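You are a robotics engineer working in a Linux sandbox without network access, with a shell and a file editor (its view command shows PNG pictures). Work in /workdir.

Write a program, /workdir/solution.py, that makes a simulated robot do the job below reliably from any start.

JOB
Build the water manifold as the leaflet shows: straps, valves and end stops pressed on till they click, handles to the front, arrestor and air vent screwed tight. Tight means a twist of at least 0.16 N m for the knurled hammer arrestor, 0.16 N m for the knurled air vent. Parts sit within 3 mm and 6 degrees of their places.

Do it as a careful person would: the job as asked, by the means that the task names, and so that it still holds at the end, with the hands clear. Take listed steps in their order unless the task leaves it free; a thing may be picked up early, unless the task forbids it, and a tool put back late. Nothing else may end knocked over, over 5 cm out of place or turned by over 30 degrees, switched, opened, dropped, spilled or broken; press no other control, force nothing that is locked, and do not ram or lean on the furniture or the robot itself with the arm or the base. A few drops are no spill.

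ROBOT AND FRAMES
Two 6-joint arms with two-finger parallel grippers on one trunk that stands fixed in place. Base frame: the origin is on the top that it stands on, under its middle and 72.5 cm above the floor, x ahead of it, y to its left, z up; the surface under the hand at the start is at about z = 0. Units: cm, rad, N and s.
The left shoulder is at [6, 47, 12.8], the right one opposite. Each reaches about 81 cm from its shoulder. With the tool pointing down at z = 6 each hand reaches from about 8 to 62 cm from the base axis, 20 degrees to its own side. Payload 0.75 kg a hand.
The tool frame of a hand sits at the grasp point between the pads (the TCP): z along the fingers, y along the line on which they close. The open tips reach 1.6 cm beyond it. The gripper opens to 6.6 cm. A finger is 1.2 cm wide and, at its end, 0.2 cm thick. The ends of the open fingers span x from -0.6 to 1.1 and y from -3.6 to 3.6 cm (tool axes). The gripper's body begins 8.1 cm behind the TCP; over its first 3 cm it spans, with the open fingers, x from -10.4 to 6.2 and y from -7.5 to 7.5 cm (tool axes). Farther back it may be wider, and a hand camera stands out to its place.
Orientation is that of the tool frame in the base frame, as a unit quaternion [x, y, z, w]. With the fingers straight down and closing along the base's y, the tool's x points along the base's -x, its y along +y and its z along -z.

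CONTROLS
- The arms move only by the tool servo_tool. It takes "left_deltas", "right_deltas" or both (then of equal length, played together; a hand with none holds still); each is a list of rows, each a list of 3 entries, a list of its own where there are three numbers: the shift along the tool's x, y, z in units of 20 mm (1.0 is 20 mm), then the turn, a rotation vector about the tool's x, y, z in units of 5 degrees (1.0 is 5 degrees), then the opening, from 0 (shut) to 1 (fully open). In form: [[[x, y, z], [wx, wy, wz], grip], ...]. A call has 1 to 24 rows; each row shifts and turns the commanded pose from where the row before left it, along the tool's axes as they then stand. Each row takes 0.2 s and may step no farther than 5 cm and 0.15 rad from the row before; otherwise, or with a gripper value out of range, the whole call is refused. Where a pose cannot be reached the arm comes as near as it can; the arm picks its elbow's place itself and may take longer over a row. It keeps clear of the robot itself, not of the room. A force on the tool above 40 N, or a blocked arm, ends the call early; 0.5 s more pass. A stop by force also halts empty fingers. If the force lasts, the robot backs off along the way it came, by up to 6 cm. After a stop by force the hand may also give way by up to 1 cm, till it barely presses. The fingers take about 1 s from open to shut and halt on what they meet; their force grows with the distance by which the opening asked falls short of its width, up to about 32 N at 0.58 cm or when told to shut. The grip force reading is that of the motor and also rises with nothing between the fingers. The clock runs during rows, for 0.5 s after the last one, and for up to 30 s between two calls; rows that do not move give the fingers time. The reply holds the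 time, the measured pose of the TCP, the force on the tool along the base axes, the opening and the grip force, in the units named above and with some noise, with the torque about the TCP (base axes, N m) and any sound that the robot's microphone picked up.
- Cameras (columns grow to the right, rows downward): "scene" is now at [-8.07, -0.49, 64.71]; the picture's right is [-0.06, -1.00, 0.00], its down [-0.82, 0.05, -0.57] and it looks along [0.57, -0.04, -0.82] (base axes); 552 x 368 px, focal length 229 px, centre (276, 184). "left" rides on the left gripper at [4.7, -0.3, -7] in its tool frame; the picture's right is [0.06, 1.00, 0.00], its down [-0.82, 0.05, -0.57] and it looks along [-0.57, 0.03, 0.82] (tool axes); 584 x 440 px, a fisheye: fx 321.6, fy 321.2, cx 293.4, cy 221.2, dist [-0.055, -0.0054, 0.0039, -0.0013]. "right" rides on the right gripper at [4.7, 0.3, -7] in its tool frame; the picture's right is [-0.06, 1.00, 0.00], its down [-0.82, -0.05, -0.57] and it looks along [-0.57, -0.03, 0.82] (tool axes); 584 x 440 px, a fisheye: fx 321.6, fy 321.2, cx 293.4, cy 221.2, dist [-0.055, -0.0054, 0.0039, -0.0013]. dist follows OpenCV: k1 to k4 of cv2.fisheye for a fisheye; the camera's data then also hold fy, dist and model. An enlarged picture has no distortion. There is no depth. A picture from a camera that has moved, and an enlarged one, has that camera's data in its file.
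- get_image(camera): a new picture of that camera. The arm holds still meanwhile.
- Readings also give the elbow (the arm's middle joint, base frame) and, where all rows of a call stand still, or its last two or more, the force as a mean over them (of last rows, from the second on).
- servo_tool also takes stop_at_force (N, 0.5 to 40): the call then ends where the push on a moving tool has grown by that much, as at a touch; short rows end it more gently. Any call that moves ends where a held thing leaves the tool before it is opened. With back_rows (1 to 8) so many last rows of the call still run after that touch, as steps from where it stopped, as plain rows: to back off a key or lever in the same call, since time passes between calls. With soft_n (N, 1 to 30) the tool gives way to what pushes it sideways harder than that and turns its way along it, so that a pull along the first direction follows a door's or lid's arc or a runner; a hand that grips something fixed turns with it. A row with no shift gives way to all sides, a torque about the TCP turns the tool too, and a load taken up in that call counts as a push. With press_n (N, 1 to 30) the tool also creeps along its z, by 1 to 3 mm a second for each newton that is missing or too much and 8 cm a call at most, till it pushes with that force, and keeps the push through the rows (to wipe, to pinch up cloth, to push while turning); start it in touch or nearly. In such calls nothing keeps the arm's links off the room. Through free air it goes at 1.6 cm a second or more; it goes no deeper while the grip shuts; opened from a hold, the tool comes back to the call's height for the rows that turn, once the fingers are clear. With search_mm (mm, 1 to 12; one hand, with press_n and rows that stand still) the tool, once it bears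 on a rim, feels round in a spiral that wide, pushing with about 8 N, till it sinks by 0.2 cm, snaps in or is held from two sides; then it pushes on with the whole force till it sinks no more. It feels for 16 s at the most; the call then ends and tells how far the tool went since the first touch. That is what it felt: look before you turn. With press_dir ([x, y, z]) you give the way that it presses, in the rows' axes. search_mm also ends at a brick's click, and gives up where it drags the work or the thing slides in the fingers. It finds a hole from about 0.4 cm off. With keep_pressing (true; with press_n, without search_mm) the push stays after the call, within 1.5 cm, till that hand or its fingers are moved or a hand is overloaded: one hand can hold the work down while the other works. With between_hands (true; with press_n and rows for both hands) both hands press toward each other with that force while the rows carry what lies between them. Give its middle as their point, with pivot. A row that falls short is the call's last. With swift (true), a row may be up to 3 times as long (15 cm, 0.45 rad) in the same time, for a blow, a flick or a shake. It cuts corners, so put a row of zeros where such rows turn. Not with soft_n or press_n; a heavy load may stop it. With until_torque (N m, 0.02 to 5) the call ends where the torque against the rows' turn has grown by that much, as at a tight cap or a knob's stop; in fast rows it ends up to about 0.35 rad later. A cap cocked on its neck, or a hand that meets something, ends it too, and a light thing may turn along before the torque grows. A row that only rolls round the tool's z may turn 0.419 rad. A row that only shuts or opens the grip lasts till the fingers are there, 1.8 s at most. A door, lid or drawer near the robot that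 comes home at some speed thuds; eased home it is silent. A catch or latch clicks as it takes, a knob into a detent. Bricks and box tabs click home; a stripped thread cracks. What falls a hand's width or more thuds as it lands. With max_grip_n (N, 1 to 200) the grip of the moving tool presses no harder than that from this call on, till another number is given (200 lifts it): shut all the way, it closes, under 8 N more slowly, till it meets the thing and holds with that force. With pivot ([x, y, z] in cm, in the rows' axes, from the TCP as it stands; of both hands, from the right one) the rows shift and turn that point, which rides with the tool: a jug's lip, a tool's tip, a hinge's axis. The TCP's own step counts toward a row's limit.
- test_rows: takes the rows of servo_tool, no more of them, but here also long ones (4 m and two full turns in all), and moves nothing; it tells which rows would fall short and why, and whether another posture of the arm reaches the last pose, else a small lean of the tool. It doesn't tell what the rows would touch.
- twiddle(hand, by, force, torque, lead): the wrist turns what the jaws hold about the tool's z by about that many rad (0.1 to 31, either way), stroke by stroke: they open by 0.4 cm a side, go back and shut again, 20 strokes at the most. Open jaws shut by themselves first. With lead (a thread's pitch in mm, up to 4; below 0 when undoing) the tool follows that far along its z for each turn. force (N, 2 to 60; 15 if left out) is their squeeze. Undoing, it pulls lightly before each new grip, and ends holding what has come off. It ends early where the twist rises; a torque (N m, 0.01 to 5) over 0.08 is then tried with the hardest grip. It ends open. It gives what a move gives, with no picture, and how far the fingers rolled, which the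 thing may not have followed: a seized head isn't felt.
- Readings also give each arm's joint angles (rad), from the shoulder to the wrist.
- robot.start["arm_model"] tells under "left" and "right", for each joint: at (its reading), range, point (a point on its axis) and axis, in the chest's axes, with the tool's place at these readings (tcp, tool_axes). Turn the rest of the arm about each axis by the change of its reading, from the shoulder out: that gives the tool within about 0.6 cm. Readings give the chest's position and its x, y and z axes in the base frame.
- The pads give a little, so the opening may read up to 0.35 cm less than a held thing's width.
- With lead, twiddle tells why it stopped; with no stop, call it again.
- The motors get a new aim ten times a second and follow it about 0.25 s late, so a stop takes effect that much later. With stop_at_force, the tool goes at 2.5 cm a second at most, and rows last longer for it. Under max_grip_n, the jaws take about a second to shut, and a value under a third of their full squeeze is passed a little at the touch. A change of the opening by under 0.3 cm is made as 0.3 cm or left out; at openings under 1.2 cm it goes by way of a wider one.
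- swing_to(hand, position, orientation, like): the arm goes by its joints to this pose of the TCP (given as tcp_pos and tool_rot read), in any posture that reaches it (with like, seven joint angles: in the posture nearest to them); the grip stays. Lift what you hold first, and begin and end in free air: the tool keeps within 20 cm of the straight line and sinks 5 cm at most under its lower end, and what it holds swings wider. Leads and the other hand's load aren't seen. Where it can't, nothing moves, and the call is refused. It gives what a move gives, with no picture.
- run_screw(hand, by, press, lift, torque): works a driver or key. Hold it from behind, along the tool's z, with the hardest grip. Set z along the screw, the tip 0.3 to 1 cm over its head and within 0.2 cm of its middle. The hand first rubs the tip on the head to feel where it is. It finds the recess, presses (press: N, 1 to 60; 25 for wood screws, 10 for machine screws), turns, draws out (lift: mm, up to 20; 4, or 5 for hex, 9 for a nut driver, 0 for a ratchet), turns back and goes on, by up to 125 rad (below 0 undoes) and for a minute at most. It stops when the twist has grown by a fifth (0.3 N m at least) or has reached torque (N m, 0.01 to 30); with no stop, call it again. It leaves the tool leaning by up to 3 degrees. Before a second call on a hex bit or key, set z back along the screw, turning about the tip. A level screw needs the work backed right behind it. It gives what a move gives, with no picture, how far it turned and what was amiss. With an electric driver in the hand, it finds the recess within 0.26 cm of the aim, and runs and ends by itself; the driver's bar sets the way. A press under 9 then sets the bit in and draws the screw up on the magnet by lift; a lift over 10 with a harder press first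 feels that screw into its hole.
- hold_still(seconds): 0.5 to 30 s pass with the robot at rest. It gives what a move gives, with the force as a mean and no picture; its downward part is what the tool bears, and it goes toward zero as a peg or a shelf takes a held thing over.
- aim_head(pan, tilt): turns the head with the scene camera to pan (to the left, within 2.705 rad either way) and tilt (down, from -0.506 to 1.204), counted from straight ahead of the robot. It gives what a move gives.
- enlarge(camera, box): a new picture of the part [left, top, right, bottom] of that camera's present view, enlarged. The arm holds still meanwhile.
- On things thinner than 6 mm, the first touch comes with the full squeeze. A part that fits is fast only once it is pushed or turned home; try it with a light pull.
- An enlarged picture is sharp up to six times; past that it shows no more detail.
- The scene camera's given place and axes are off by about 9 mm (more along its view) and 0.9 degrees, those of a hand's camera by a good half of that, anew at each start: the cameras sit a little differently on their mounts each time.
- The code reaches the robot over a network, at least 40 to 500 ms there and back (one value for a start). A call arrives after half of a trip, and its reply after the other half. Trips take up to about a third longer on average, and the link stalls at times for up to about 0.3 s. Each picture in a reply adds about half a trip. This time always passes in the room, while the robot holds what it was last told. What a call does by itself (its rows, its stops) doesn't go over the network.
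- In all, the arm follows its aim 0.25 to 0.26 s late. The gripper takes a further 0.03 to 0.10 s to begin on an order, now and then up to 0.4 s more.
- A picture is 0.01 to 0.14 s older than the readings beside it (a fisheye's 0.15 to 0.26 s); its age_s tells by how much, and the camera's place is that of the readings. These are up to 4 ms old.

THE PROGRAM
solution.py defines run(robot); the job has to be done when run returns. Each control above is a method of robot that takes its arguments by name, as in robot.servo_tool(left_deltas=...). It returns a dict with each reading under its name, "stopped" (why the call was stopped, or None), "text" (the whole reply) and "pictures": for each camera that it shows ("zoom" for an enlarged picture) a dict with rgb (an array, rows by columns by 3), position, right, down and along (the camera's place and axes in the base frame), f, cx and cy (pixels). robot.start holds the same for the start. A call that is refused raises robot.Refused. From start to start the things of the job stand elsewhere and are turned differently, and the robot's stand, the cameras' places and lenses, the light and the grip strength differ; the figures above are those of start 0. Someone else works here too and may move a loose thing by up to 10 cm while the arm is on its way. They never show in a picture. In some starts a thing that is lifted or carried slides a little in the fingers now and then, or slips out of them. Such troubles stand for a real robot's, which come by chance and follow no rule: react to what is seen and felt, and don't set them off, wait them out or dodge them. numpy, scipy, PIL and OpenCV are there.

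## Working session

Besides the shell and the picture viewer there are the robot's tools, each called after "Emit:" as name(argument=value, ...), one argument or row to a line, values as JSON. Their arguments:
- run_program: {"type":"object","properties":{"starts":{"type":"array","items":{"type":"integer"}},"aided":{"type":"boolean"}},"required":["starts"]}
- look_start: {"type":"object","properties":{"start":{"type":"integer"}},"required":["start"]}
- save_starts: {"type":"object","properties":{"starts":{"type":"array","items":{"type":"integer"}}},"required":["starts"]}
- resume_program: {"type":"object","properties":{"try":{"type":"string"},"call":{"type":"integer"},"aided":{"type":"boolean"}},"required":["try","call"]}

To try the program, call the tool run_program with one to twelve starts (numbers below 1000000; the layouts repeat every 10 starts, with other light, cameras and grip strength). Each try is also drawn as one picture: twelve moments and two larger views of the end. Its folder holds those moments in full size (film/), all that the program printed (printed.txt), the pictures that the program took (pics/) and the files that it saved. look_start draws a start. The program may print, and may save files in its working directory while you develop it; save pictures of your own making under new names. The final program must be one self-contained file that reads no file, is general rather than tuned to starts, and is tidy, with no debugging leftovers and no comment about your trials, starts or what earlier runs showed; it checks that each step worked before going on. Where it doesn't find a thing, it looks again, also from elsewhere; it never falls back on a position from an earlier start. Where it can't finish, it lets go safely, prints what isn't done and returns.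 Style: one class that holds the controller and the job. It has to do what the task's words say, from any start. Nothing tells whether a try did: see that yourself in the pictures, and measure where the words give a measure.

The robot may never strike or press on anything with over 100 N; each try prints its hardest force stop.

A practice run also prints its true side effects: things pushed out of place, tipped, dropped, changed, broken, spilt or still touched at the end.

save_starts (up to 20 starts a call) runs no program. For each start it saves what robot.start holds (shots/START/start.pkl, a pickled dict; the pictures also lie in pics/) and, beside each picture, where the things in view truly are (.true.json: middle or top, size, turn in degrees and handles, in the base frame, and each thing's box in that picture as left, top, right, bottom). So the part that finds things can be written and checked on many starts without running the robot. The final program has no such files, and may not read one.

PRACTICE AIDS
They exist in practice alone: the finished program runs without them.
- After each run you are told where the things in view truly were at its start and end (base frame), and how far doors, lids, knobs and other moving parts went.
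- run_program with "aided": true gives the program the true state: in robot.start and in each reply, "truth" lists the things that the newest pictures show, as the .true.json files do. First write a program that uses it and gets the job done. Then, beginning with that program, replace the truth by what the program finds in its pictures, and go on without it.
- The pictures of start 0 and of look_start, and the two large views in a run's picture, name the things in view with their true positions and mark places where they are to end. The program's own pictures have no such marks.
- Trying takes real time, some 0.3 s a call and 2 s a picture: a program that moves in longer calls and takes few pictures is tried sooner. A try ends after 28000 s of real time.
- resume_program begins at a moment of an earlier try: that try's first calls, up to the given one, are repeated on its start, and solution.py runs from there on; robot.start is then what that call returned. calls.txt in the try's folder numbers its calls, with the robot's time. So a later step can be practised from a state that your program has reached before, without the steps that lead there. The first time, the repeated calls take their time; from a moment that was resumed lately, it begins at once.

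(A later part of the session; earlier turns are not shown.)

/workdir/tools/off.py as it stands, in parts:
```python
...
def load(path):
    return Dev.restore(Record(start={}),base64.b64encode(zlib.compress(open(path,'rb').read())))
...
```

```bash
cd /workdir && cat src/80_job.py
```

```text
    # ------------------------------------------------------------ planning

    def plan(self, part, start, goal, bound=np.inf, **limits):
        """The best arm and grasp for taking a part from one pose to another, or to one that looks the same."""
        how, best = Record(**{**vars(handling_of(part)), **limits}), Record(cost=bound, arm=None)
        around = self.obstacles(part)
        points = [np.r_[around, apply(at, part.solid.skin)] for at in (start, goal)]
        step = 2 * math.pi / how.yaws
        options = [(0.12 * k + 0.3 * n + 0.8 * (depth > 0.5), tilt * DEG, height, depth)
                   for k, tilt in enumerate(how.tilts) for n, height in enumerate(how.heights) for depth in how.depths]
        for (price, tilt, height, depth), arm in itertools.product(sorted(options), self.arms):
            if price >= best.cost:
                break
            grasps = [grasp_pose(height, k * step, tilt, depth) for k in range(how.yaws)]
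            if all(inverse(arm.chain, goal @ grasp) is None for grasp in grasps):
                continue
            taking = [awkwardness(arm.chain, start @ grasp, how.width + 1.4, points[0], 3.5) for grasp in grasps]
            if price + min(taking) >= best.cost:
                continue
            giving = [awkwardness(arm.chain, goal @ grasp, how.width + 0.8, points[1], how.entry + 2) for grasp in grasps]
            for k, turn in itertools.product(range(how.yaws), range(0, how.yaws, how.yaws // how.turns)):
                cost = price + taking[k] + giving[(k + turn) % how.yaws]
                if cost < best.cost:
                    best = Record(cost=cost, arm=arm, part=part, start=start, grasp=grasps[k],
                                  goal=goal @ turned(Z, turn * step))
        return best

    def ways_up(self, part):
        """The poses that a part may be taken to have: a lying valve or pipe can go on with either end."""
        at = located(part)
        if handling_of(part).both_ends and abs(at[2, 2]) < 0.5:
            return [at, at @ pose(Z * part.solid.bounds[:, 2].max()) @ turned(Y, math.pi)]
        return [at]

    def free_spots(self, part):
        """Poses in which a part could stand on the table with room around it, the nearest first."""
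        others = cKDTree(self.obstacles(part)[:, :2])
        facing, here = turned(Z, heading(located(self.board)[:3, 0])), middle_of(part)
        spots = []
        for x, y in itertools.product(range(14, 55, 3), range(-36, 37, 3)):
            at = pose((x, y, 0)) @ facing
            room = others.query(apply(at, part.solid.skin[::5])[:, :2])[0].min()
            if room > 2:
                spots.append((np.linalg.norm(at[:3, 3] - here) - 6 * min(room, 5), at))
        chosen = []
        for _, at in sorted(spots, key=lambda spot: spot[0]):
            if all(np.linalg.norm(at[:3, 3] - other[:3, 3]) > 8 for other in chosen):
                chosen.append(at)
        return chosen

    def plan_detour(self, part, goal=None):
        """A move to a free spot on the table, from which the part can go on to the goal."""
        how = handling_of(part)
        limits = dict(tilts=ANY_TILT, depths=(0.3, 1), turns=how.yaws, entry=1)
        for spot in self.free_spots(part):
            if goal is None or self.plan(part, spot, goal).arm:
                move = min((self.plan(part, start, spot, **limits) for start in self.ways_up(part)), key=lambda m: m.cost)
                if move.arm and (goal is None or self.plan(part, move.goal, goal).arm):
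                    return move
        return None

    def best_turn(self, arm, place, turns, lift):
        """Of the poses that look the same at a place, the one that the hand reaches best with its load; or None."""
        part, around = arm.load, self.obstacles(arm.load)
        options = [place @ turned(Z, 2 * math.pi * k / turns) for k in range(turns)]
        costs = [awkwardness(arm.chain, at @ inv(part.local), arm.width + 0.8, around, lift) for at in options]
        return options[np.argmin(costs)] if min(costs) < np.inf else None

    # ------------------------------------------------------------ handling

    def grasp(self, arm, part, grasp):
        """Brings the hand to a part and shuts it on it."""
        how = handling_of(part)
        needed = [other for other in (part.parent, part) if other and not rides_on(other, self.board)] or [self.board]
        arm.grip = min(how.width + 1.8, OPEN)
        self.travel(arm, located(part) @ grasp @ pose(-Z * 5))
        self.look(arm, *needed)
        self.glide(arm, located(part) @ grasp)
        self.look(arm, *needed)
        self.shut_on(arm, part, grasp)

    def shut_on(self, arm, part, grasp):
        self.settle(arm, located(part) @ grasp, 0.12)
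        self.set_grip(arm, 0)
        if not -0.5 < arm.width - handling_of(part).width < 0.25:
            raise Setback(f'the grip missed the {part.name}')

    def pick(self, move):
        arm, part = move.arm, move.part
        if not np.allclose(move.start, located(part), atol=0.5):
            attach(self.belief, part, None, move.start, ON_TABLE * 0.3)
        self.grasp(arm, part, move.grasp)
        tool = located(arm)
        held = inv(tool) @ located(part)
        centred = pose(-Y * apply(held, Z * move.grasp[2, 3])[1]) @ held
        attach(self.belief, part, arm, tool @ centred, (0.1, 0.05, 0.1, 0.012, 0.02, 0.02), tool)
        arm.load = part
        self.glide(arm, lifted(tool, 4))
        self.check_load(arm)
        self.look(arm)

    def check_load(self, arm):
        if arm.width < handling_of(arm.load).width - 0.7:
            name = arm.load.name
            self.refuted.append(middle_of(arm.load))
            self.forget(arm.load)
            raise Setback(f'the {name} has left the fingers')

    def lower(self, arm, place, entry, *needed):
        """Brings the load straight over a place, which may ride on a part, and down to its entry."""
        part = arm.load

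        def tool_at(height):
            return lifted(place(), height) @ inv(part.local)

        self.travel(arm, tool_at(entry + 3))
        self.check_load(arm)
        self.look(arm, *needed)
        self.glide(arm, tool_at(entry + 0.7))
        self.look(arm, *needed)
        foot = part.solid.bounds[::2] * (1, 1, 0)
        self.settle(arm, tool_at(entry + 0.45), 0.14 if 'bar' in part.name else 0.09, apply(part.local, foot))
        for height in np.arange(entry + 0.1, 0.2 if 'bar' in part.name else entry - 0.1, -0.3):
            self.follow(arm, [inverse(arm.chain, tool_at(height))])

    def height_over(self, arm, place):
        return (located(arm) @ arm.load.local)[2, 3] - place[2, 3]

    def release(self, arm, part):
        self.anchor(arm)
        self.set_grip(arm, handling_of(part).width + 1)

    def withdraw(self, arm):
        self.glide(arm, located(arm) @ pose(-Z * 5))

    def put_down(self, arm, spots):
        """Stands the load on the table, at the first of the spots that the hand can reach."""
        part = arm.load
        places = (self.best_turn(arm, spot, handling_of(part).yaws, 3) for spot in spots)
        place = next((at for at in places if at is not None), None)
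        if place is None:
            raise Setback(f'there is no place to put the {part.name} down')
        self.lower(arm, lambda: place, 0.3)
        self.press(arm, 3, 6)
        at = located(part)
        standing = pose(at[:3, 3] * (1, 1, 0), aligning(at[:3, 2], Z) @ at[:3, :3])
        attach(self.belief, part, None, standing, ON_TABLE * 0.3)
        arm.load = None
        self.release(arm, part)
        self.withdraw(arm)
        self.look(arm, part)

    # ------------------------------------------------------------ fitting the parts

    def loose(self):
        seated = [seat.part for seat in self.seats]
        return [part for part in self.parts if part not in seated and part.name.split()[-1] in HANDLING]

    def fetch(self, seat):
        """Takes a part for a seat into a hand. One that cannot go straight there is first stood elsewhere."""
        for _ in range(4):
            parts = [part for part in self.loose() if part.name == seat.name]
            if not parts:
                raise Setback(f'no {seat.name} is to be seen')
            move = Record(cost=np.inf, arm=None)
            for part in parts:
                for start in self.ways_up(part):
                    better = self.plan(part, start, place_of(seat), move.cost)
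                    move = better if better.arm else move
            if move.arm:
                self.pick(move)
                return move.arm
            in_the_way = sorted((part for part in self.loose() if part not in parts),
                                key=lambda part: np.linalg.norm(middle_of(part) - middle_of(parts[0])))
            detours = itertools.chain((self.plan_detour(part, place_of(seat)) for part in parts),
                                      map(self.plan_detour, in_the_way[:2]))
            move = next(filter(None, detours), None)
            if move is None:
                break
            self.pick(move)
            self.put_down(move.arm, [move.goal, *self.free_spots(move.part)])
        raise Setback(f'no hand can take the {seat.name} to its place')

    def engage(self, arm, seat):
        """Sets the load onto its seat with a light push."""
        part, how, base = arm.load, handling_of(seat), seat.base.part
        for attempt in range(3):
            place = self.best_turn(arm, place_of(seat), how.turns, how.entry + 2)
            if place is None:
                break
            local = inv(located(base)) @ place
            self.lower(arm, lambda: located(base) @ local, how.entry, self.board)
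            self.clicked = False
            self.press(arm, min(how.force, 10), 8, **({'search_mm': 4} if attempt else {}))
            self.check_load(arm)
            if self.height_over(arm, place_of(seat)) < how.entry - 0.35:
                seat.part, seat.at, arm.load = part, local, None
                attach(self.belief, part, base, lifted(place_of(seat), 0.55 * how.screwed), (0.03,) * 3 + (0.003,) * 3)
                return
            self.anchor(arm)
            self.glide(arm, lifted(located(arm), 3))
        self.put_down(arm, self.free_spots(part))
        raise Setback(f'the {part.name} did not go on')

    def press_home(self, arm, seat):
        how = handling_of(seat)
        if how.clicks:
            for force in (how.force, how.force, 30, 30, 30):
                if not self.clicked:
                    self.press(arm, force, 6)
        else:
            self.press(arm, how.force, 4)
        self.release(arm, seat.part)
        return self.clicked or not how.clicks

    def roll_range(self, arm, part):
        """The widest span of the last joint in which the hand touches nothing."""
        q, points = true_angles(arm, arm.q), self.obstacles(part)
        angles = np.linspace(-2.8, 2.8, 29)
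        free = [room_at(arm.chain, np.r_[q[:5], angle], arm.width + 1, points) > 0.2 for angle in angles]
        spans = [list(group) for ok, group in itertools.groupby(zip(free, angles), lambda item: item[0]) if ok]
        if not spans or max(map(len, spans)) < 8:
            raise Setback(f'there is no room to turn the {part.name}')
        span = max(spans, key=len)
        return span[0][1], span[-1][1]

    def screw_home(self, arm, seat):
        """Runs a part down its thread stroke by stroke, following it with a light push, and tightens it."""
        part, how = seat.part, handling_of(seat)
        low, high = self.roll_range(arm, part)
        for _ in range(int(32 / (high - 0.7 - low)) + 1):
            axis = inv(located(arm)) @ located(part)
            aligned = np.linalg.norm(apply(axis, [Z * 0, Z * 8])[:, :2], axis=1).max() < 0.4
            if aligned and low - 0.2 < arm.q[5] < high - 1.2:
                begin = arm.q[5]
                stopped = self.roll(arm, high - 0.7 - begin, 0.3, press_n=4, until_torque=0.2)
                part.local = lifted(part.local, -min(0.029 * (arm.q[5] - begin), max(part.local[2, 3] - seat.at[2, 3], 0)))
                if stopped and self.tighten(arm):
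                    self.release(arm, part)
                    return True
            self.release(arm, part)
            self.roll(arm, low - arm.q[5])
            loosen(self.belief, part, (0.02, 0.02, 0.1, 0, 0, 0))
            self.look(arm, self.board)
            held = inv(located(part)) @ located(arm)
            self.shut_on(arm, part, pose(Z * how.heights[0], aligning(held[:3, 2], -Z) @ held[:3, :3]))
        self.release(arm, part)
        return False

    def tighten(self, arm):
        """Turns on in small steps until the wrist bears the full twist; its own friction adds about 0.08 N m."""
        for _ in range(10):
            if arm.q[5] > 2.9:
                break
            self.send(arm, [arm.command @ turned(Z, 0.07)] * 3)
            if arm.twist > TIGHT + 0.08:
                return True
        return arm.twist > TIGHT

    def misfit(self, seat):
        """How far any corner of a part is from where it belongs."""
        corners = seat.part.solid.bounds
        return np.linalg.norm(apply(located(seat.part), corners) - apply(place_of(seat), corners), axis=1).max()

    def fill(self, seat):
        """Fits a part into a seat, or takes it up where an earlier attempt ended, and checks it."""
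        how = handling_of(seat)
        if seat.part is None:
            arm = next((arm for arm in self.arms if arm.load), None)
            if arm and arm.load.name != seat.name:
                self.put_down(arm, self.free_spots(arm.load))
            arm = arm if arm and arm.load else self.fetch(seat)
            self.engage(arm, seat)
        else:
            move = self.plan(seat.part, located(seat.part), place_of(seat), turns=1)
            if not move.arm:
                raise Setback(f'no hand can get at the {seat.name}')
            arm = move.arm
            self.grasp(arm, seat.part, move.grasp)
            self.settle(arm, place_of(seat) @ move.grasp, 0.08, apply(inv(move.grasp), seat.part.solid.bounds))
        part = seat.part
        home = self.screw_home(arm, seat) if how.screwed else self.press_home(arm, seat)
        self.withdraw(arm)
        size = np.ptp(part.solid.bounds, axis=0).max()
        loosen(self.belief, part, (0.06, 0.06, 0.3, 0.1 / size, 0.3 / size, 0.05 * (how.turns == 1) * (size < 10)), located(part))
        self.look(arm, self.board)
        if part.seen > 12 and part.fit < 0.35 and not (home and (how.clicks or how.screwed)):
            self.refuted.append(middle_of(part))
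            self.forget(part)
            raise Setback(f'the {seat.name} has not stayed in its place')
        if not home or self.misfit(seat) > 0.28 and not (how.clicks or how.screwed):
            if 'bar' in seat.name:
                seat.part = None
            raise Setback(f'the {seat.name} is not home')
        seat.done = True

    def recover(self, seat):
        """Takes the hands out of the way and has a new look at everything."""
        for arm in self.arms:
            if not arm.parked:
                self.anchor(arm)
                if not arm.load and not arm.grip:
                    self.set_grip(arm, max(arm.width + 1, 3))
                self.park(arm)
        self.survey()
        for name in dict.fromkeys(['board', seat.name]):
            self.hunt(name)

    def finish(self, seat):
        """Tries a step several times. Returns whether it is done."""
        for attempt in range(6):
            try:
                if attempt:
                    self.recover(seat)
                if not self.board:
                    raise Setback('the board is not to be seen')
                if not seat.done:
                    self.fill(seat)
                return True
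            except Setback as setback:
                print(f'{seat.name}: {setback}')
                for arm in self.arms:
                    if arm.load and arm.width < handling_of(arm.load).width - 0.7:
                        self.refuted.append(middle_of(arm.load))
                        self.forget(arm.load)
        return False

    def prepare(self):
        for arm in self.arms:
            self.anchor(arm)
            self.park(arm)
        self.call('aim_head', pan=0, tilt=1.05)
        self.survey()
        for arm in self.arms:
            self.calibrate(arm)
        for name in self.missing():
            if name != 'leaflet':
                self.hunt(name)

    def wind_up(self):
        for arm in self.arms:
            try:
                self.anchor(arm)
                if arm.load:
                    self.put_down(arm, self.free_spots(arm.load))
                elif not arm.grip:
                    self.set_grip(arm, arm.width + 1)
                self.park(arm)
            except Setback as setback:
                print(f'{arm.side} hand: {setback}')

    def build(self):
        try:
            self.prepare()
        except Setback as setback:
            print(f'looking around: {setback}')
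        for seat in self.seats:
            if not self.finish(seat):
                break
        self.wind_up()
        undone = [seat.name for seat in self.seats if not seat.done]
        print('Not done: ' + ', '.join(undone) if undone else 'The manifold is built.')


def run(robot):
    ManifoldBuilder(robot).build()
```

```bash
cd /workdir && cat tools/build.py tools/devclass.py tools/off.py tools/offplan.py tools/offsurvey.py tools/mont.py tools/dv.py; ls runs shots /tmp/os exp | head -150
```

```text
"""build.py [dev] [experiment.py] [checkpoint.pkl] -> solution.py"""
import sys,zlib,base64; sys.path.insert(0,'/workdir/tools')
from dv import source
s=source()
if len(sys.argv)>1:
    s=s.split('\ndef run(robot)')[0]+open('/workdir/tools/devclass.py').read()
    for a in sys.argv[1:]:
        if a.endswith('.pkl'): s+='\nBLOB='+repr(base64.b64encode(zlib.compress(open(a,'rb').read())))+'\n'
        if a.endswith('.py'): s+=open(a).read()
compile(s,'solution.py','exec'); open('/workdir/solution.py','w').write(s); print(len(s.splitlines()),'lines')


# ======== DEV
import pickle, time, zlib, base64, sys, traceback
np.set_printoptions(precision=2, suppress=True, linewidth=220)
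import types
sys.modules['devrec']=types.ModuleType('devrec'); sys.modules['devrec'].Record=Record; Record.__module__='devrec'
def overlay(view,items,wanted=None,spacing=4,col=(255,0,255)):
    w=compose(items); e=visible_edges(view,w,list(range(len(items))) if wanted is None else wanted,spacing,1.0)
    im=np.clip(view.rgb*1.25,0,255).astype(np.uint8)
    q=np.round(project(view,e.point)).astype(int); im[q[:,1],q[:,0]]=col
    return im
def tw(t): return np.r_[t[:3],t[3:]/DEG]
def ls(t): return '['+' '.join(f'{v:.2f}' for v in t)+']'
class Dev(ManifoldBuilder):
    n=0; t=0; truth=None; view=None; seat=None
    def say(s,*a):
        with open('log.txt','a') as f: print(f'[{s.n} {s.t:.0f}s]',*a,file=f)
    def call(s,control,**k):
        s.n+=1; r=super().call(control,**k); s.t=r.get('t',s.t); s.truth=r.get('truth',s.truth)
        if 't' in r:
            s.r={a:b for a,b in r.items() if a!='pictures'}
            keep=' | '.join(l for l in r['text'].split('\n') if not l.startswith(('t:','left_','right_','left joints','right joints','chest','head pan','stopped')))
            if r['stopped'] or keep.strip() and not keep.startswith('All'): s.say('  >',control,r['stopped'] or '',keep[:200],r.get('heard',''))
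        return r
    def draw(s,view,camera):
        shown=s.shown(camera); view.pose=located(camera)
        im=overlay(view,[(b.solid,located(b)) for b in shown]+s.hiding(camera),list(range(len(shown))))
        cv2.imwrite(f'ov_{s.n:04d}_{camera.name}.jpg',im[:,:,::-1],[cv2.IMWRITE_JPEG_QUALITY,88])
    def hand_view(s,arm): s.view=super().hand_view(arm); return s.view
    def panorama(s): s.view=super().panorama(); return s.view
    def poor(s,lim=0.5): return ' '.join(f'{b.name.replace(" ","_")}:{b.seen:.0f}/{b.fit:.2f}' for b in s.parts if b.seen>12 and b.fit<lim and b.name!='leaflet')
    def look(s,arm,*needed):
        l0=arm.load.local.copy() if arm.load else None; n0=[located(p) for p in needed]; load=arm.load
        try: super().look(arm,*needed)
        finally:
            s.draw(s.view,arm.camera)
            s.say('  look',' '.join(f'{p.name.replace(" ","_")} {sum(o.seen for o in s.family(p)):.0f}/{s.agreement(p):.2f}'+(f' moved {ls(tw(offset(located(p),a)))}' if np.abs(offset(located(p),a)[:3]).max()>0.25 else '') for p,a in zip(needed,n0)),
                  f'load {load.seen:.0f}/{load.fit:.2f} '+(f'slid {ls(tw(offset(inv(l0),inv(load.local))))}' if np.abs(offset(load.local,l0)[:3]).max()>0.25 else '') if load else '','| poor',s.poor())
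    def survey(s):
        t0=time.process_time(); super().survey(); s.draw(s.view,s.scene); s.say('SURVEY',f'{time.process_time()-t0:.0f}s missing',s.missing(),'poor',s.poor(0.55))
    def seek(s,view,camera):
        super().seek(view,camera); s.draw(view,camera)
    def add_part(s,name,at,*a):
        p=super().add_part(name,at,*a); s.say('  found',name,ls(middle_of(p)),'up',round(at[2,2],1),'yaw',round(heading(at[:3,0])/DEG)); return p
    def forget(s,part): s.say('  forget',part.name,ls(middle_of(part)),f'{part.seen:.0f}/{part.fit:.2f}'); super().forget(part)
    def pick(s,move):
        g=move.grasp; s.say('PICK',move.part.name,ls(middle_of(move.part)),move.arm.side,f'cost {move.cost:.2f} tilt {math.degrees(math.acos(-g[2,2])):.0f} h {g[2,3]:.1f}')
        super().pick(move); s.say('  in hand',ls(tw(offset(inv(move.part.local),g))),'w',move.arm.width,'grip',s.r[move.arm.side+'_gripper_force'])
    def settle(s,arm,tool,*a):
        n=s.n; super().settle(arm,tool,*a); s.say('  settled',s.n-n,ls(tw(offset(located(arm),tool))))
    def press(s,arm,force,rows,**k):
        a=located(arm); super().press(arm,force,rows,**k)
        s.say('  press',force,k or '','went',ls(tw(offset(located(arm),a))),'over',round(s.height_over(arm,place_of(s.seat)),2) if arm.load else '','F',s.r[arm.side+'_wrist_force'],'w',arm.width)
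    def roll(s,arm,angle,*a,**k):
        q=arm.q[5]; r=super().roll(arm,angle,*a,**k)
        if k: s.say(f'  stroke {arm.q[5]-q:.2f} T {arm.twist}')
        return r
    def tighten(s,arm):
        q=arm.q[5]; r=super().tighten(arm); s.say(f'  tighten {arm.q[5]-q:.2f} T {arm.twist}',r); return r
    def fill(s,seat):
        s.seat=seat; s.say('FILL',s.seats.index(seat),seat.name)
        try: super().fill(seat)
        except Setback as e: s.say('SETBACK',e); raise
        s.say('DONE',seat.name,f'misfit {s.misfit(seat):.2f}',ls(tw(offset(seat.part.local,seat.at))),f'{seat.part.seen:.0f}/{seat.part.fit:.2f}')
    def recover(s,seat):
        try: super().recover(seat)
        except Setback as e: s.say('SETBACK in recover',e); raise
    def finish(s,seat):
        if not seat.done: s.checkpoint(f'{s.seats.index(seat):02d}')
        return super().finish(seat)
    def checkpoint(s,tag):
        d={a:b for a,b in s.__dict__.items() if a not in('robot','view','prepare')}
        things=[b for b in s.belief.bodies if b.__dict__.get('name') in KINDS]
        for p in things: p.solid=None
        pickle.dump(d,open(f'cp_{tag}_{s.n}.pkl','wb'))
        for p in things: p.solid=KINDS[p.name].solid
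    @classmethod
    def restore(cls,robot,blob):
        s=cls.__new__(cls); s.__dict__.update(pickle.loads(zlib.decompress(base64.b64decode(blob)))); s.robot=robot
        for p in s.belief.bodies:
            if p.__dict__.get('name') in KINDS: p.solid=KINDS[p.name].solid
        for a in s.arms:
            for f,sh in zip(a.fingers,FINGERS.values()): f.solid=sh
        s.prepare=lambda: None
        return s
    def part(s,name,k=0): return [p for p in s.parts if p.name==name][k]
    def state(s,tag,arm,ref=None):
        s.say(tag,arm.side,'tcp',located(arm)[:3,3],'' if ref is None else ('off',tw(offset(located(arm),ref)).round(2).tolist()),'F',s.r[arm.side+'_wrist_force'],'T',s.r[arm.side+'_ft_torque'],'w',arm.width,s.r[arm.side+'_gripper_force'])
def run(robot):
    s=Dev.restore(robot,BLOB) if 'BLOB' in globals() else Dev(robot)
    try: s.build()
    except Exception: s.say(traceback.format_exc()); raise
"""offline access to a checkpoint: from off import *; s=load('runs/../cp_x.pkl')"""
import sys; sys.path.insert(0,'/workdir/tools')
from dv import *
_s=source().split('\ndef run(robot)')[0]+open('/workdir/tools/devclass.py').read(); open('/tmp/all_src.py','w').write(_s)
exec(compile(_s,'/tmp/all_src.py','exec'),globals())
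def load(path):
    return Dev.restore(Record(start={}),base64.b64encode(zlib.compress(open(path,'rb').read())))
def stream(path):
    out=[]
    with open(path,'rb') as f:
        while True:
            try: out.append(pickle.load(f))
            except EOFError: return out
import sys; sys.path.insert(0,'/workdir/tools')
from off import *
for k in map(int,sys.argv[1:]):
    s=load(f'/tmp/os/cp_L_{k}.pkl'); out=[]; t0=time.time()
    def show(m): return f"{m.arm.side[0]}{math.degrees(math.acos(min(1,-m.grasp[2,2]))):.0f}:{m.cost:.1f}"
    for seat in s.seats[1:]:
        txt=seat.name.replace(' ','')[:6]
        for _ in range(3):
            parts=[p for p in s.loose() if p.name==seat.name]
            if not parts: txt+=' MISSING'; break
            m=Record(cost=np.inf,arm=None)
            for p in parts:
                for st in s.ways_up(p):
                    b=s.plan(p,st,place_of(seat),m.cost); m=b if b.arm else m
            if m.arm: txt+=' '+show(m); break
            t1=time.time(); d=next(filter(None,(s.plan_detour(p,place_of(seat)) for p in parts)),None)
            if not d: txt+=f' NONE({time.time()-t1:.0f}s)'; m.part=parts[0]; break
            txt+=f' DETOUR({show(d)} {time.time()-t1:.0f}s to {d.goal[:2,3]})'; attach(s.belief,d.part,None,d.goal,ON_TABLE)
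        seat.part=m.part if parts else s.add_part(seat.name,pose(),None,ON_TABLE)
        attach(s.belief,seat.part,seat.base.part,place_of(seat),ON_TABLE); out.append(txt)
    print(k,f'{time.time()-t0:.0f}s',' | '.join(out),flush=True)
import sys; sys.path.insert(0,'/workdir/tools')
from off import *
os.makedirs('/tmp/os',exist_ok=True); os.chdir('/tmp/os')
for k in map(int,sys.argv[1:]):
    D=pickle.load(open(f'/workdir/runs/009_start{k}/log.pkl','rb')); L=D['log']
    st=pickle.load(open(f'/workdir/shots/{k%10}/start.pkl','rb'))
    s=Dev(Record(start=st)); s.take_in(L[0]['r']); pics=iter(L)
    s.picture=lambda *a: next(pics)['pic']; s.n=k
    t0=time.time(); s.survey(); del s.picture
    print(k,round(time.time()-t0),'s missing',s.missing(),'poor',s.poor(0.55),'board',ls(tw(offset(located(s.board),pose()))),'lying',[p.name for p in s.parts if located(p)[2,2]<0.5])
    s.checkpoint('L')
import sys,cv2,numpy as np
# usage: mont.py out cols scale files...
out=sys.argv[1]; cols=int(sys.argv[2]); sc=float(sys.argv[3]); fs=sys.argv[4:]
ims=[cv2.imread(f) for f in fs]
ims=[cv2.resize(i,None,fx=sc,fy=sc,interpolation=cv2.INTER_CUBIC if sc>1 else cv2.INTER_AREA) for i in ims]
h=max(i.shape[0] for i in ims); w=max(i.shape[1] for i in ims)
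rows=(len(ims)+cols-1)//cols
M=np.zeros((rows*h,cols*w,3),np.uint8)
for k,(i,f) in enumerate(zip(ims,fs)):
    i=i.copy(); cv2.putText(i,f.split('/')[-1][:-4],(3,12),0,0.4,(0,255,255),1)
    M[k//cols*h:k//cols*h+i.shape[0],k%cols*w:k%cols*w+i.shape[1]]=i
cv2.imwrite(out,M)
import sys,json,glob,pickle,os,time
def source(upto=99):
    return ''.join(open(f).read() for f in sorted(glob.glob('/workdir/src/*.py')) if int(os.path.basename(f)[:2])<=upto)
def load_src(ns,upto=99):
    s=source(upto); open('/tmp/all_src.py','w').write(s); exec(compile(s,'/tmp/all_src.py','exec'),ns)
import numpy as np, cv2
np.set_printoptions(precision=2,suppress=True,linewidth=220)
def loadpic(path):
    p=json.load(open(path[:-4]+'.json')); p['rgb']=cv2.imread(path)[:,:,::-1].copy(); return p
def mont(ims,cols,out='/tmp/a.png',sc=1):
    ims=[cv2.resize(i,None,fx=sc,fy=sc,interpolation=cv2.INTER_CUBIC if sc>1 else cv2.INTER_AREA) for i in ims]
    h=max(i.shape[0] for i in ims); w=max(i.shape[1] for i in ims); rows=(len(ims)+cols-1)//cols
    M=np.zeros((rows*h,cols*w,3),np.uint8)
    for k,i in enumerate(ims): M[k//cols*h:k//cols*h+i.shape[0],k%cols*w:k%cols*w+i.shape[1]]=i
    cv2.imwrite(out,M[:,:,::-1])
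/tmp/os:
cp_L_10.pkl
cp_L_11.pkl
cp_L_12.pkl
cp_L_13.pkl
cp_L_14.pkl
cp_L_15.pkl
cp_L_16.pkl
cp_L_17.pkl
cp_L_18.pkl
cp_L_19.pkl
log.txt
ov_0010_scene.jpg
ov_0011_scene.jpg
ov_0012_scene.jpg
ov_0013_scene.jpg
ov_0014_scene.jpg
ov_0015_scene.jpg
ov_0016_scene.jpg
ov_0017_scene.jpg
ov_0018_scene.jpg
ov_0019_scene.jpg

exp:
e1.py
e10.py
e11.py
e12.py
e2.py
e3.py
e4.py
e5.py
e6.py
e7.py
e8.py
e9.py
lib.py

runs:
002_start0
003_start1
003_start2
003_start3
003_start4
003_start5
003_start6
003_start7
003_start8
003_start9
004_start0
005_start0
006_start0
007_start0
008_start0
009_start10
009_start11
009_start12
009_start13
009_start14
009_start15
009_start16
009_start17
009_start18
009_start19
010_start0
011_start0
012_start0
013_start0
014_start0
015_start0
016_start0
017_start0
018_start0
019_start0
020_start0
021_start0
022_start0
023_start0
024_start0
025_start0

shots:
0
1
2
3
4
5
6
7
8
9
```

```bash
cd /workdir && python -c "
import cv2;print(cv2.imread('/tmp/os/ov_0010_scene.jpg').shape)
import numpy as np
ims=[cv2.imread(f'/tmp/os/ov_00{k}_scene.jpg')[250:1050,250:1500] for k in range(10,20)]
for name,ks in (('a',[0,1,2,3]),('b',[4,5,6,7]),('c',[8,9])):
    L=[cv2.resize(ims[k],None,fx=0.72,fy=0.72,interpolation=cv2.INTER_AREA) for k in ks]
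    for im,k in zip(L,ks): cv2.putText(im,str(k),(10,30),0,1,(0,255,255),2)
    M=np.vstack([np.hstack(L[i:i+2]) for i in range(0,len(L),2)])
    cv2.imwrite(f'/tmp/{name}.png',M)
"; ls shots/0 shots/0/pics; python - <<'E'
import json
for k in range(10):
    import glob
    f=glob.glob(f'/workdir/shots/{k}/pics/*scene.true.json')[0]
    d=json.load(open(f))
    if k==0: print(json.dumps(d)[:1500])
E
```

```text
(1048, 1573, 3)
shots/0:
pics
start.pkl

shots/0/pics:
000_left.json
000_left.png
000_left.true.json
000_right.json
000_right.png
000_right.true.json
000_scene.json
000_scene.png
000_scene.true.json
{"time_s": 0.0, "things": [{"name": "blue manifold bar", "centre": [51.1, -7.0, 2.4], "size": [32.0, 2.6, 4.8], "yaw": -90.0, "tilt": 0, "foot_top_z": [0.0, 4.8], "box": [244, 145, 331, 160]}, {"name": "blue pex pipe", "centre": [43.0, 32.7, 4.9], "size": [1.6, 1.6, 9.0], "yaw": -90.0, "tilt": 0, "foot_top_z": [0.4, 9.4], "box": [165, 158, 177, 174]}, {"name": "blue pex pipe", "centre": [48.0, 32.7, 4.9], "size": [1.6, 1.6, 9.0], "yaw": -90.0, "tilt": 0, "foot_top_z": [0.4, 9.4], "box": [168, 147, 180, 163]}, {"name": "blue pex pipe", "centre": [53.0, 32.8, 4.9], "size": [1.6, 1.6, 9.0], "yaw": -90.0, "tilt": 0, "foot_top_z": [0.4, 9.4], "box": [171, 136, 182, 152]}, {"name": "blue pex pipe", "centre": [43.0, 27.7, 4.9], "size": [1.6, 1.6, 9.0], "yaw": -90.0, "tilt": 0, "foot_top_z": [0.4, 9.4], "box": [180, 157, 191, 173]}, {"name": "red manifold bar", "centre": [44.5, 1.5, 2.4], "size": [32.0, 2.6, 4.8], "yaw": -87.0, "tilt": 0, "foot_top_z": [0.0, 4.8], "box": [219, 159, 310, 177]}, {"name": "red pex pipe", "centre": [48.0, 27.7, 4.9], "size": [1.6, 1.6, 9.0], "yaw": -90.0, "tilt": 0, "foot_top_z": [0.4, 9.4], "box": [183, 146, 194, 162]}, {"name": "red pex pipe",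 "centre": [53.0, 27.8, 4.9], "size": [1.6, 1.6, 9.0], "yaw": -90.0, "tilt": 0, "foot_top_z": [0.4, 9.4], "box": [186, 137, 196, 152]}, {"name": "blue shut-off valve", "centre": [19.9, 21.1, 3.1], "size": [2.7, 4.0, 6.2], "yaw": -82.0, "tilt": 0, "foot_top_z": [0.0, 6.2], "box": [190, 222, 205, 242]}, {"name": "blTraceback (most recent call last):
  File "<string>", line 8, in <module>
    M=np.vstack([np.hstack(L[i:i+2]) for i in range(0,len(L),2)])
                 ~~~~~~~~~^^^^^^^^^^
    return _nx.concatenate(arrs, 1, dtype=dtype, casting=casting)
           ~~~~~~~~~~~~~~~^^^^^^^^^^^^^^^^^^^^^^^^^^^^^^^^^^^^^^^
ValueError: all the input array dimensions except for the concatenation axis must match exactly, but along dimension 0, the array at index 0 has size 575 and the array at index 1 has size 576
```

View /tmp/a.png

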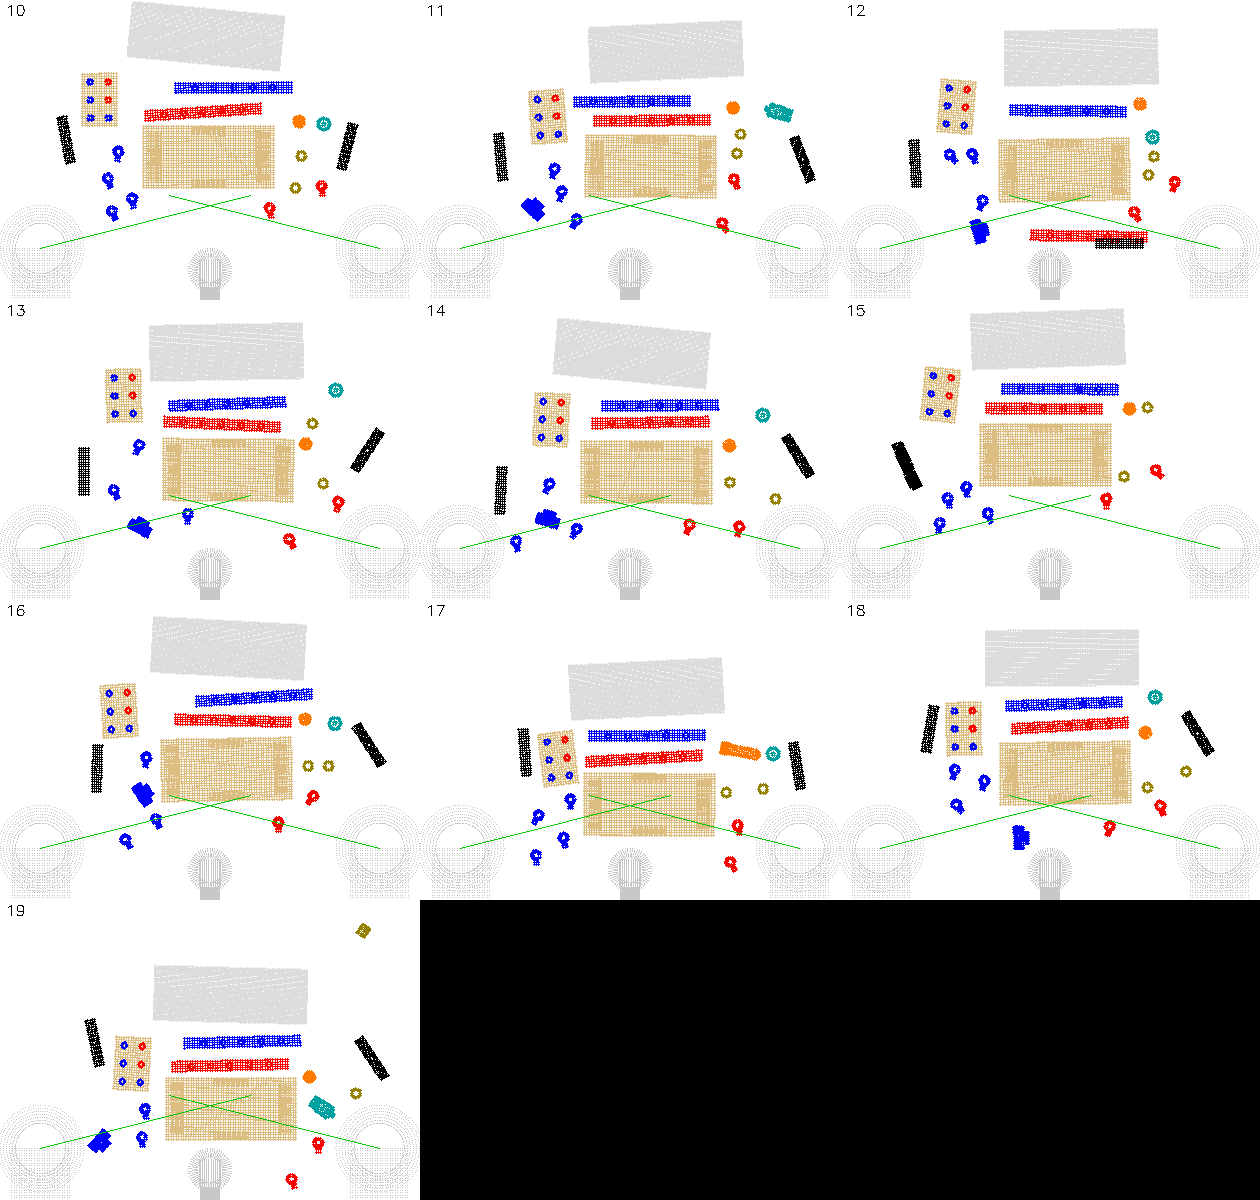

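View /tmp/b.png

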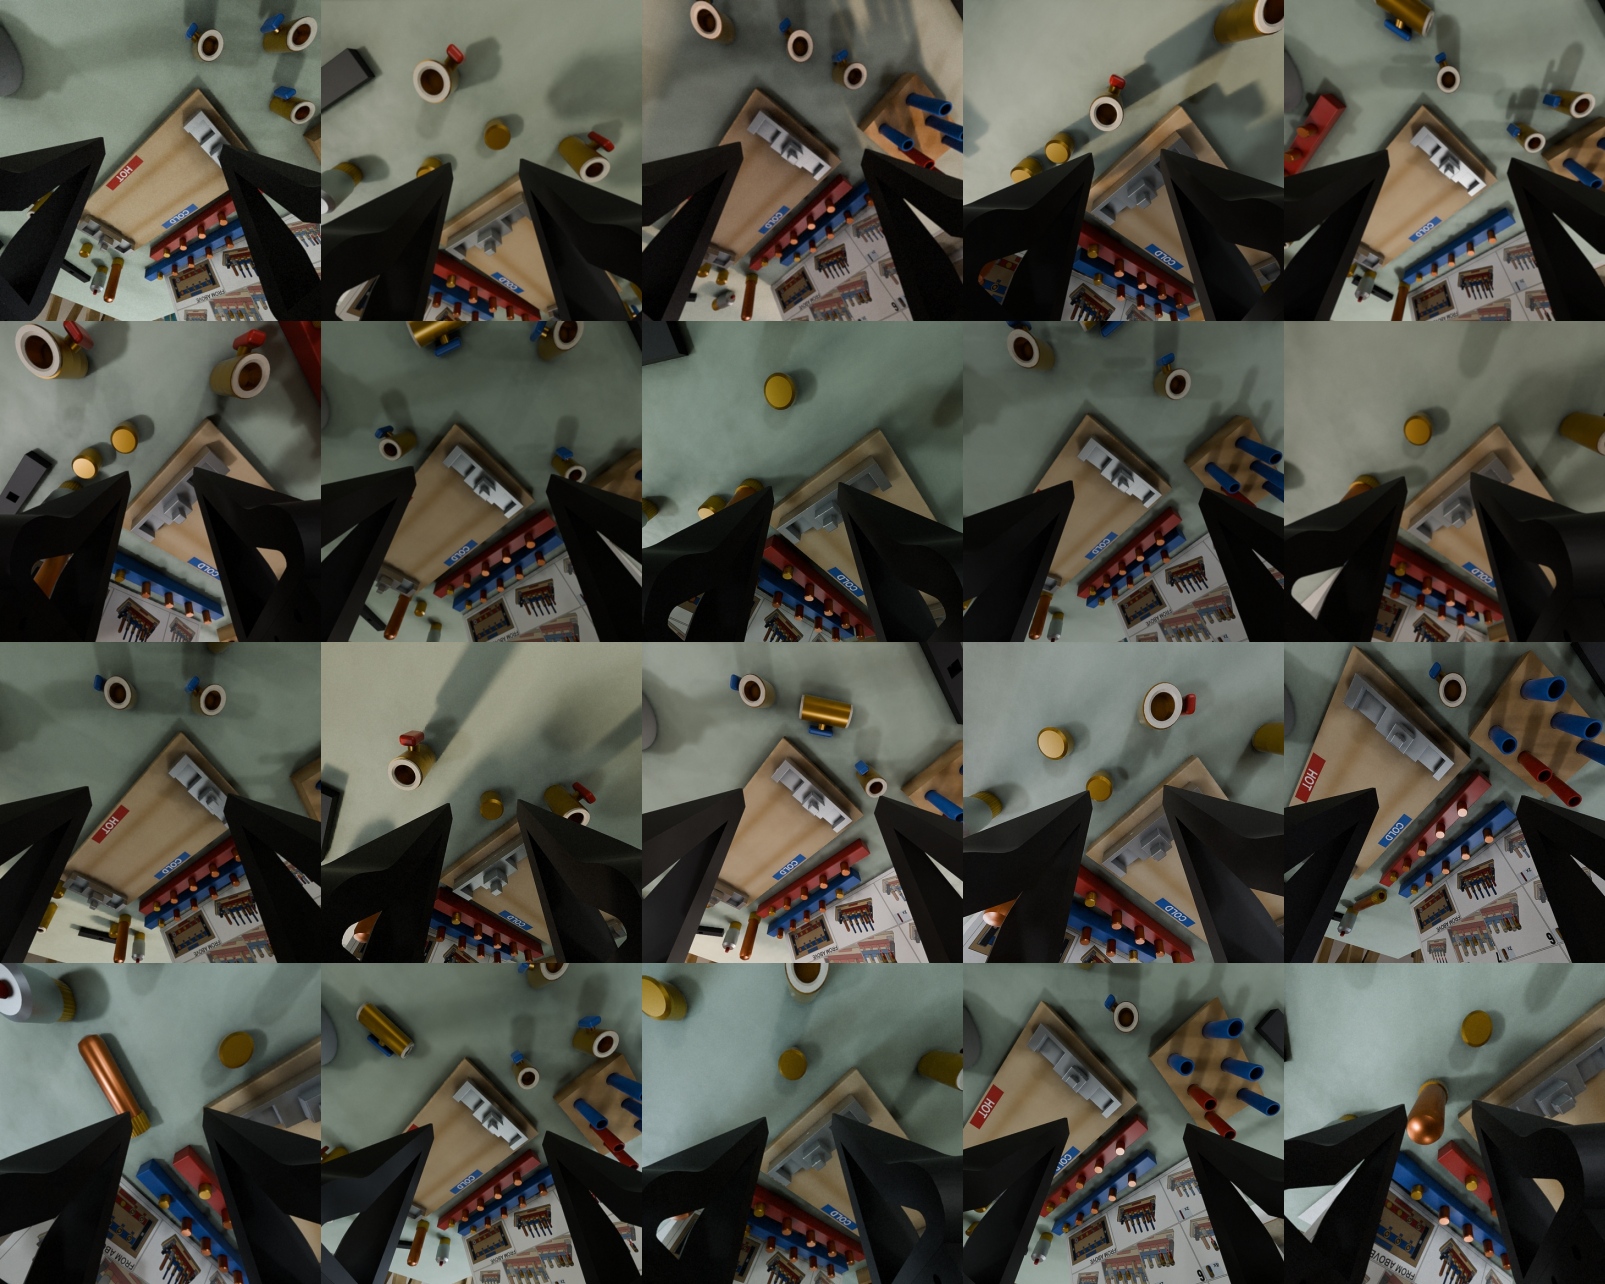

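View /tmp/c.png

```text
The path /tmp/c.png does not exist. Please provide a valid path.
```

```bash
cd /workdir && cat exp/e12.py; head -c 7000 runs/025_start0/log.txt; ls runs/025_start0; python - <<'E'
import pickle,numpy as np
np.set_printoptions(precision=3,suppress=True)
st=pickle.load(open('/workdir/shots/0/start.pkl','rb'))
for k,v in st['arm_model']['left'].items(): print(k,np.array(v).tolist() if not isinstance(v,str) else v)
E
```

```text
def run(robot):
    s=Dev(robot); rng=np.random.default_rng(0); out=[]
    for arm in s.arms: s.anchor(arm); s.park(arm)
    for arm in s.arms:
        side=1 if arm.side=='left' else -1
        s.travel(arm,pose((32,side*20,20))@DOWN)
        k=0
        while k<(260 if side>0 else 60):
            rot=turned(Z,-side*rng.uniform(-0.5,2.0))@turned(Y,-rng.uniform(-20,55)*DEG)@turned(Z,rng.uniform(-2.5,2.5))@DOWN
            a=pose((rng.uniform(26,36),side*rng.uniform(0,30),rng.uniform(3,14)))@rot
            b=pose((rng.uniform(-2,14),side*rng.uniform(0,42),a[2,3]))@rot
            if ease(arm.nominal,inverse(arm.nominal,a))<0.15: continue
            k+=1; rows=[]; cur=arm.command
            for t in (a,b):
                st=offset(inv(cur)@t,pose()); rows.append([(st[:3]/2).tolist(),(st[3:]/(5*DEG)).tolist(),0.6]); cur=t
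            try: r=robot.test_rows(**{arm.side+'_deltas':rows}); txt=r['text']
            except robot.Refused as e: txt='REFUSED '+str(e)
            out.append((arm.side,a,b,txt))
            if k<4: print({x:y for x,y in r.items() if x!='pictures'})
    pickle.dump((out,[a.nominal for a in s.arms]),open('map.pkl','wb'))
calls.txt
film
film.png
map.pkl
pics
printed.txt
solution.py
at [0.91595, 0.34034, 0.0, 1.1493, 0.00105, 1.67517, 0.91001]
range [[-3.05433, 3.05433], [-1.81514, 1.22173], [0.0, 0.0], [0.03491, 3.10669], [-3.05433, 3.05433], [-1.8326, 2.19911], [-3.05433, 3.05433]]
point [[6.0, 47.0, -4.8], [6.0, 47.0, 0.0], [6.0, 47.0, 0.0], [15.52, 34.6, 26.3], [27.66, 18.79, 27.92], [33.73, 10.89, 28.73], [33.57, 11.07, 18.26]]
axis [[0.0, 0.0, -1.0], [0.7932, 0.609, 0.0], [0.0, 0.0, 0.0], [0.7932, 0.609, 0.0], [-0.607, 0.7906, -0.0811], [0.7932, 0.6089, -0.001], [0.0149, -0.0178, 0.9997]]
slides [False, False, False, False, False, False, False]
tcp [33.44, 11.24, 8.76]
tool_axes [[-0.9999, 0.0052, 0.0142], [0.0055, 0.9998, 0.0177], [-0.0141, 0.0178, -0.9997]]head: cannot open 'runs/025_start0/log.txt' for reading: No such file or directory
```

```bash
cd /workdir && head -c 2500 runs/025_start0/printed.txt; python - <<'E'
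import sys; sys.path.insert(0,'tools')
from off import *
out,ch=pickle.load(open('runs/025_start0/map.pkl','rb'))
import re
c=Counter(re.sub(r'[-\d.]+','#',o[3]) for o in out)
for k,v in c.most_common(): print(v,k[:600])
print(vars(ch[0]))
E
```

```text
{'stopped': None, 'text': 'left hand would fall short: row 1, 2 (row 1: joint 6 at its end (1 is at the shoulder); short by 2.5 cm and 0.663 rad; no clear posture reaches the last pose from here; it does with the tool turned by [-0.262, 0.07, 0.0] rad about the base axes)', 'left hand would fall short': 'row 1, 2 (row 1: joint 6 at its end (1 is at the shoulder); short by 2.5 cm and 0.663 rad; no clear posture reaches the last pose from here; it does with the tool turned by [-0.262, 0.07, 0.0] rad about the base axes)', 'truth': [{'name': 'blue manifold bar', 'centre': [51.1, -7.0, 2.4], 'size': [32.0, 2.6, 4.8], 'yaw': -90.0, 'tilt': 0, 'foot_top_z': [0.0, 4.8]}, {'name': 'blue pex pipe', 'centre': [43.0, 32.7, 4.9], 'size': [1.6, 1.6, 9.0], 'yaw': -90.0, 'tilt': 0, 'foot_top_z': [0.4, 9.4]}, {'name': 'blue pex pipe', 'centre': [48.0, 32.7, 4.9], 'size': [1.6, 1.6, 9.0], 'yaw': -90.0, 'tilt': 0, 'foot_top_z': [0.4, 9.4]}, {'name': 'blue pex pipe', 'centre': [53.0, 32.8, 4.9], 'size': [1.6, 1.6, 9.0], 'yaw': -90.0, 'tilt': 0, 'foot_top_z': [0.4, 9.4]}, {'name': 'blue pex pipe', 'centre': [43.0, 27.7, 4.9], 'size': [1.6, 1.6, 9.0], 'yaw': -90.0, 'tilt': 0, 'foot_top_z': [0.4, 9.4]}, {'name': 'red manifold bar', 'centre': [44.5, 1.5, 2.4], 'size': [32.0, 2.6, 4.8], 'yaw': -87.0, 'tilt': 0, 'foot_top_z': [0.0, 4.8]}, {'name': 'red pex pipe', 'centre': [48.0, 27.7, 4.9], 'size': [1.6, 1.6, 9.0], 'yaw': -90.0, 'tilt': 0, 'foot_top_z': [0.4, 9.4]}, {'name': 'red pex pipe', 'centre': [53.0, 27.8, 4.9], 'size': [1.6, 1.6, 9.0],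 'yaw': -90.0, 'tilt': 0, 'foot_top_z': [0.4, 9.4]}, {'name': 'blue shut-off valve', 'centre': [19.9, 21.1, 3.1], 'size': [2.7, 4.0, 6.2], 'yaw': -82.0, 'tilt': 0, 'foot_top_z': [0.0, 6.2]}, {'name': 'blue shut-off valve', 'centre': [25.6, 27.8, 3.1], 'size': [2.7, 4.0, 6.2], 'yaw': -75.0, 'tilt': 0, 'foot_top_z': [0.0, 6.2]}, {'name': 'blue shut-off valve', 'centre': [16.6, 26.7, 3.1], 'size': [2.7, 4.0, 6.2], 'yaw': -68.0, 'tilt': 0, 'foot_top_z': [0.0, 6.2]}, {'name': 'blue shut-off valve', 'centre': [32.9, 25.1, 3.1], 'size': [2.7, 4.0, 6.2], 'yaw': -98.0, 'tilt': 0, 'foot_top_z': [0.0, 6.2]}, {'name': 'knurled hammer arrestor', 'centre': [41.7, -25.2, 5.4], 'size': [3.2, 3.2, 10.7], 'yaw': -74.0, 'tilt': 0, 'foot_top_z': [0.0, 10.7]}, {'name': 'red shut-off valve', 'centre': [17.1, -17.0, 3.1], 'size': [2.7, 4.0, 6.2], 'yaw': -81.0, 'tilt': 0, 'foot_top_z': [0.0, 6.2]}, {'name': 'red shut-off valve', 'centre': [23.1, -31.4, 3.1], 'size'125 left hand would fall short: row # (row #: the arm would meet the robot's body; short by # cm and # rad; no clear posture reaches the last pose from here)
83 left hand would fall short: row # (row #: the arm would meet the robot's body; short by # cm and # rad; no clear posture reaches the last pose from here; it does with the tool turned by [#, #, #] rad about the base axes)
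24 right hand would fall short: row # (row #: the arm would meet the robot's body; short by # cm and # rad; no clear posture reaches the last pose from here)
23 every row is in reach
21 right hand would fall short: row # (row #: the arm would meet the robot's body; short by # cm and # rad; no clear posture reaches the last pose from here; it does with the tool turned by [#, #, #] rad about the base axes)
12 left hand would fall short: row #, # (row #: joint # at its end (# is at the shoulder); short by # cm and # rad; no clear posture reaches the last pose from here)
9 left hand would fall short: row #, # (row #: joint # at its end (# is at the shoulder); short by # cm and # rad; no clear posture reaches the last pose from here; it does with the tool turned by [#, #, #] rad about the base axes)
7 right hand would fall short: row #, # (row #: joint # at its end (# is at the shoulder); short by # cm and # rad; no clear posture reaches the last pose from here)
5 left hand would fall short: row # (row #: joint # at its end (# is at the shoulder); short by # cm and # rad; no clear posture reaches the last pose from here; it does with the tool turned by [#, #, #] rad about the base axes)
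2 left hand would fall short: row # (row #: joint # at its end (# is at the shoulder); short by # cm and # rad; no clear posture reaches the last pose from here)
2 left hand would fall short: row #, # (row #: the arm would meet the robot's body; short by # cm and # rad; no clear posture reaches the last pose from here)
2 right hand would fall short: row #, # (row #: joint # at its end (# is at the shoulder); short by # cm and # rad; no clear posture reaches the last pose from here; it does with the tool turned by [#, #, #] rad about the base axes)
2 right hand would fall short: row # (row #: joint # at its end (# is at the shoulder); short by # cm and # rad; no clear posture reaches the last pose from here)
1 left hand would fall short: row # (row #: the arm can't take that pose from this posture; short by # cm and # rad; no clear posture reaches the last pose from here)
1 left hand would fall short: row # (row #: the arm can't take that pose from this posture; short by # cm and # rad; no clear posture reaches the last pose from here; it does with the tool turned by [#, #, #] rad about the base axes)
1 left hand would fall short: row # (row #: joint #, # at its end (# is at the shoulder); short by # cm and # rad; no clear posture reaches the last pose from here)
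{'sign': array([-1.,  1.,  1., -1.,  1., -1.]), 'shoulder': array([ 6. , 47. , 12.8]), 'upper': array([ 5.96, -0.  , 30.01]), 'fore': np.float64(29.99455074885478), 'hand': np.float64(19.975169658001143), 'limits': array([[-3.05,  3.05],
       [-1.82,  1.22],
       [ 0.03,  3.11],
       [-3.05,  3.05],
       [-1.83,  2.2 ],
       [-3.05,  3.05]])}
```

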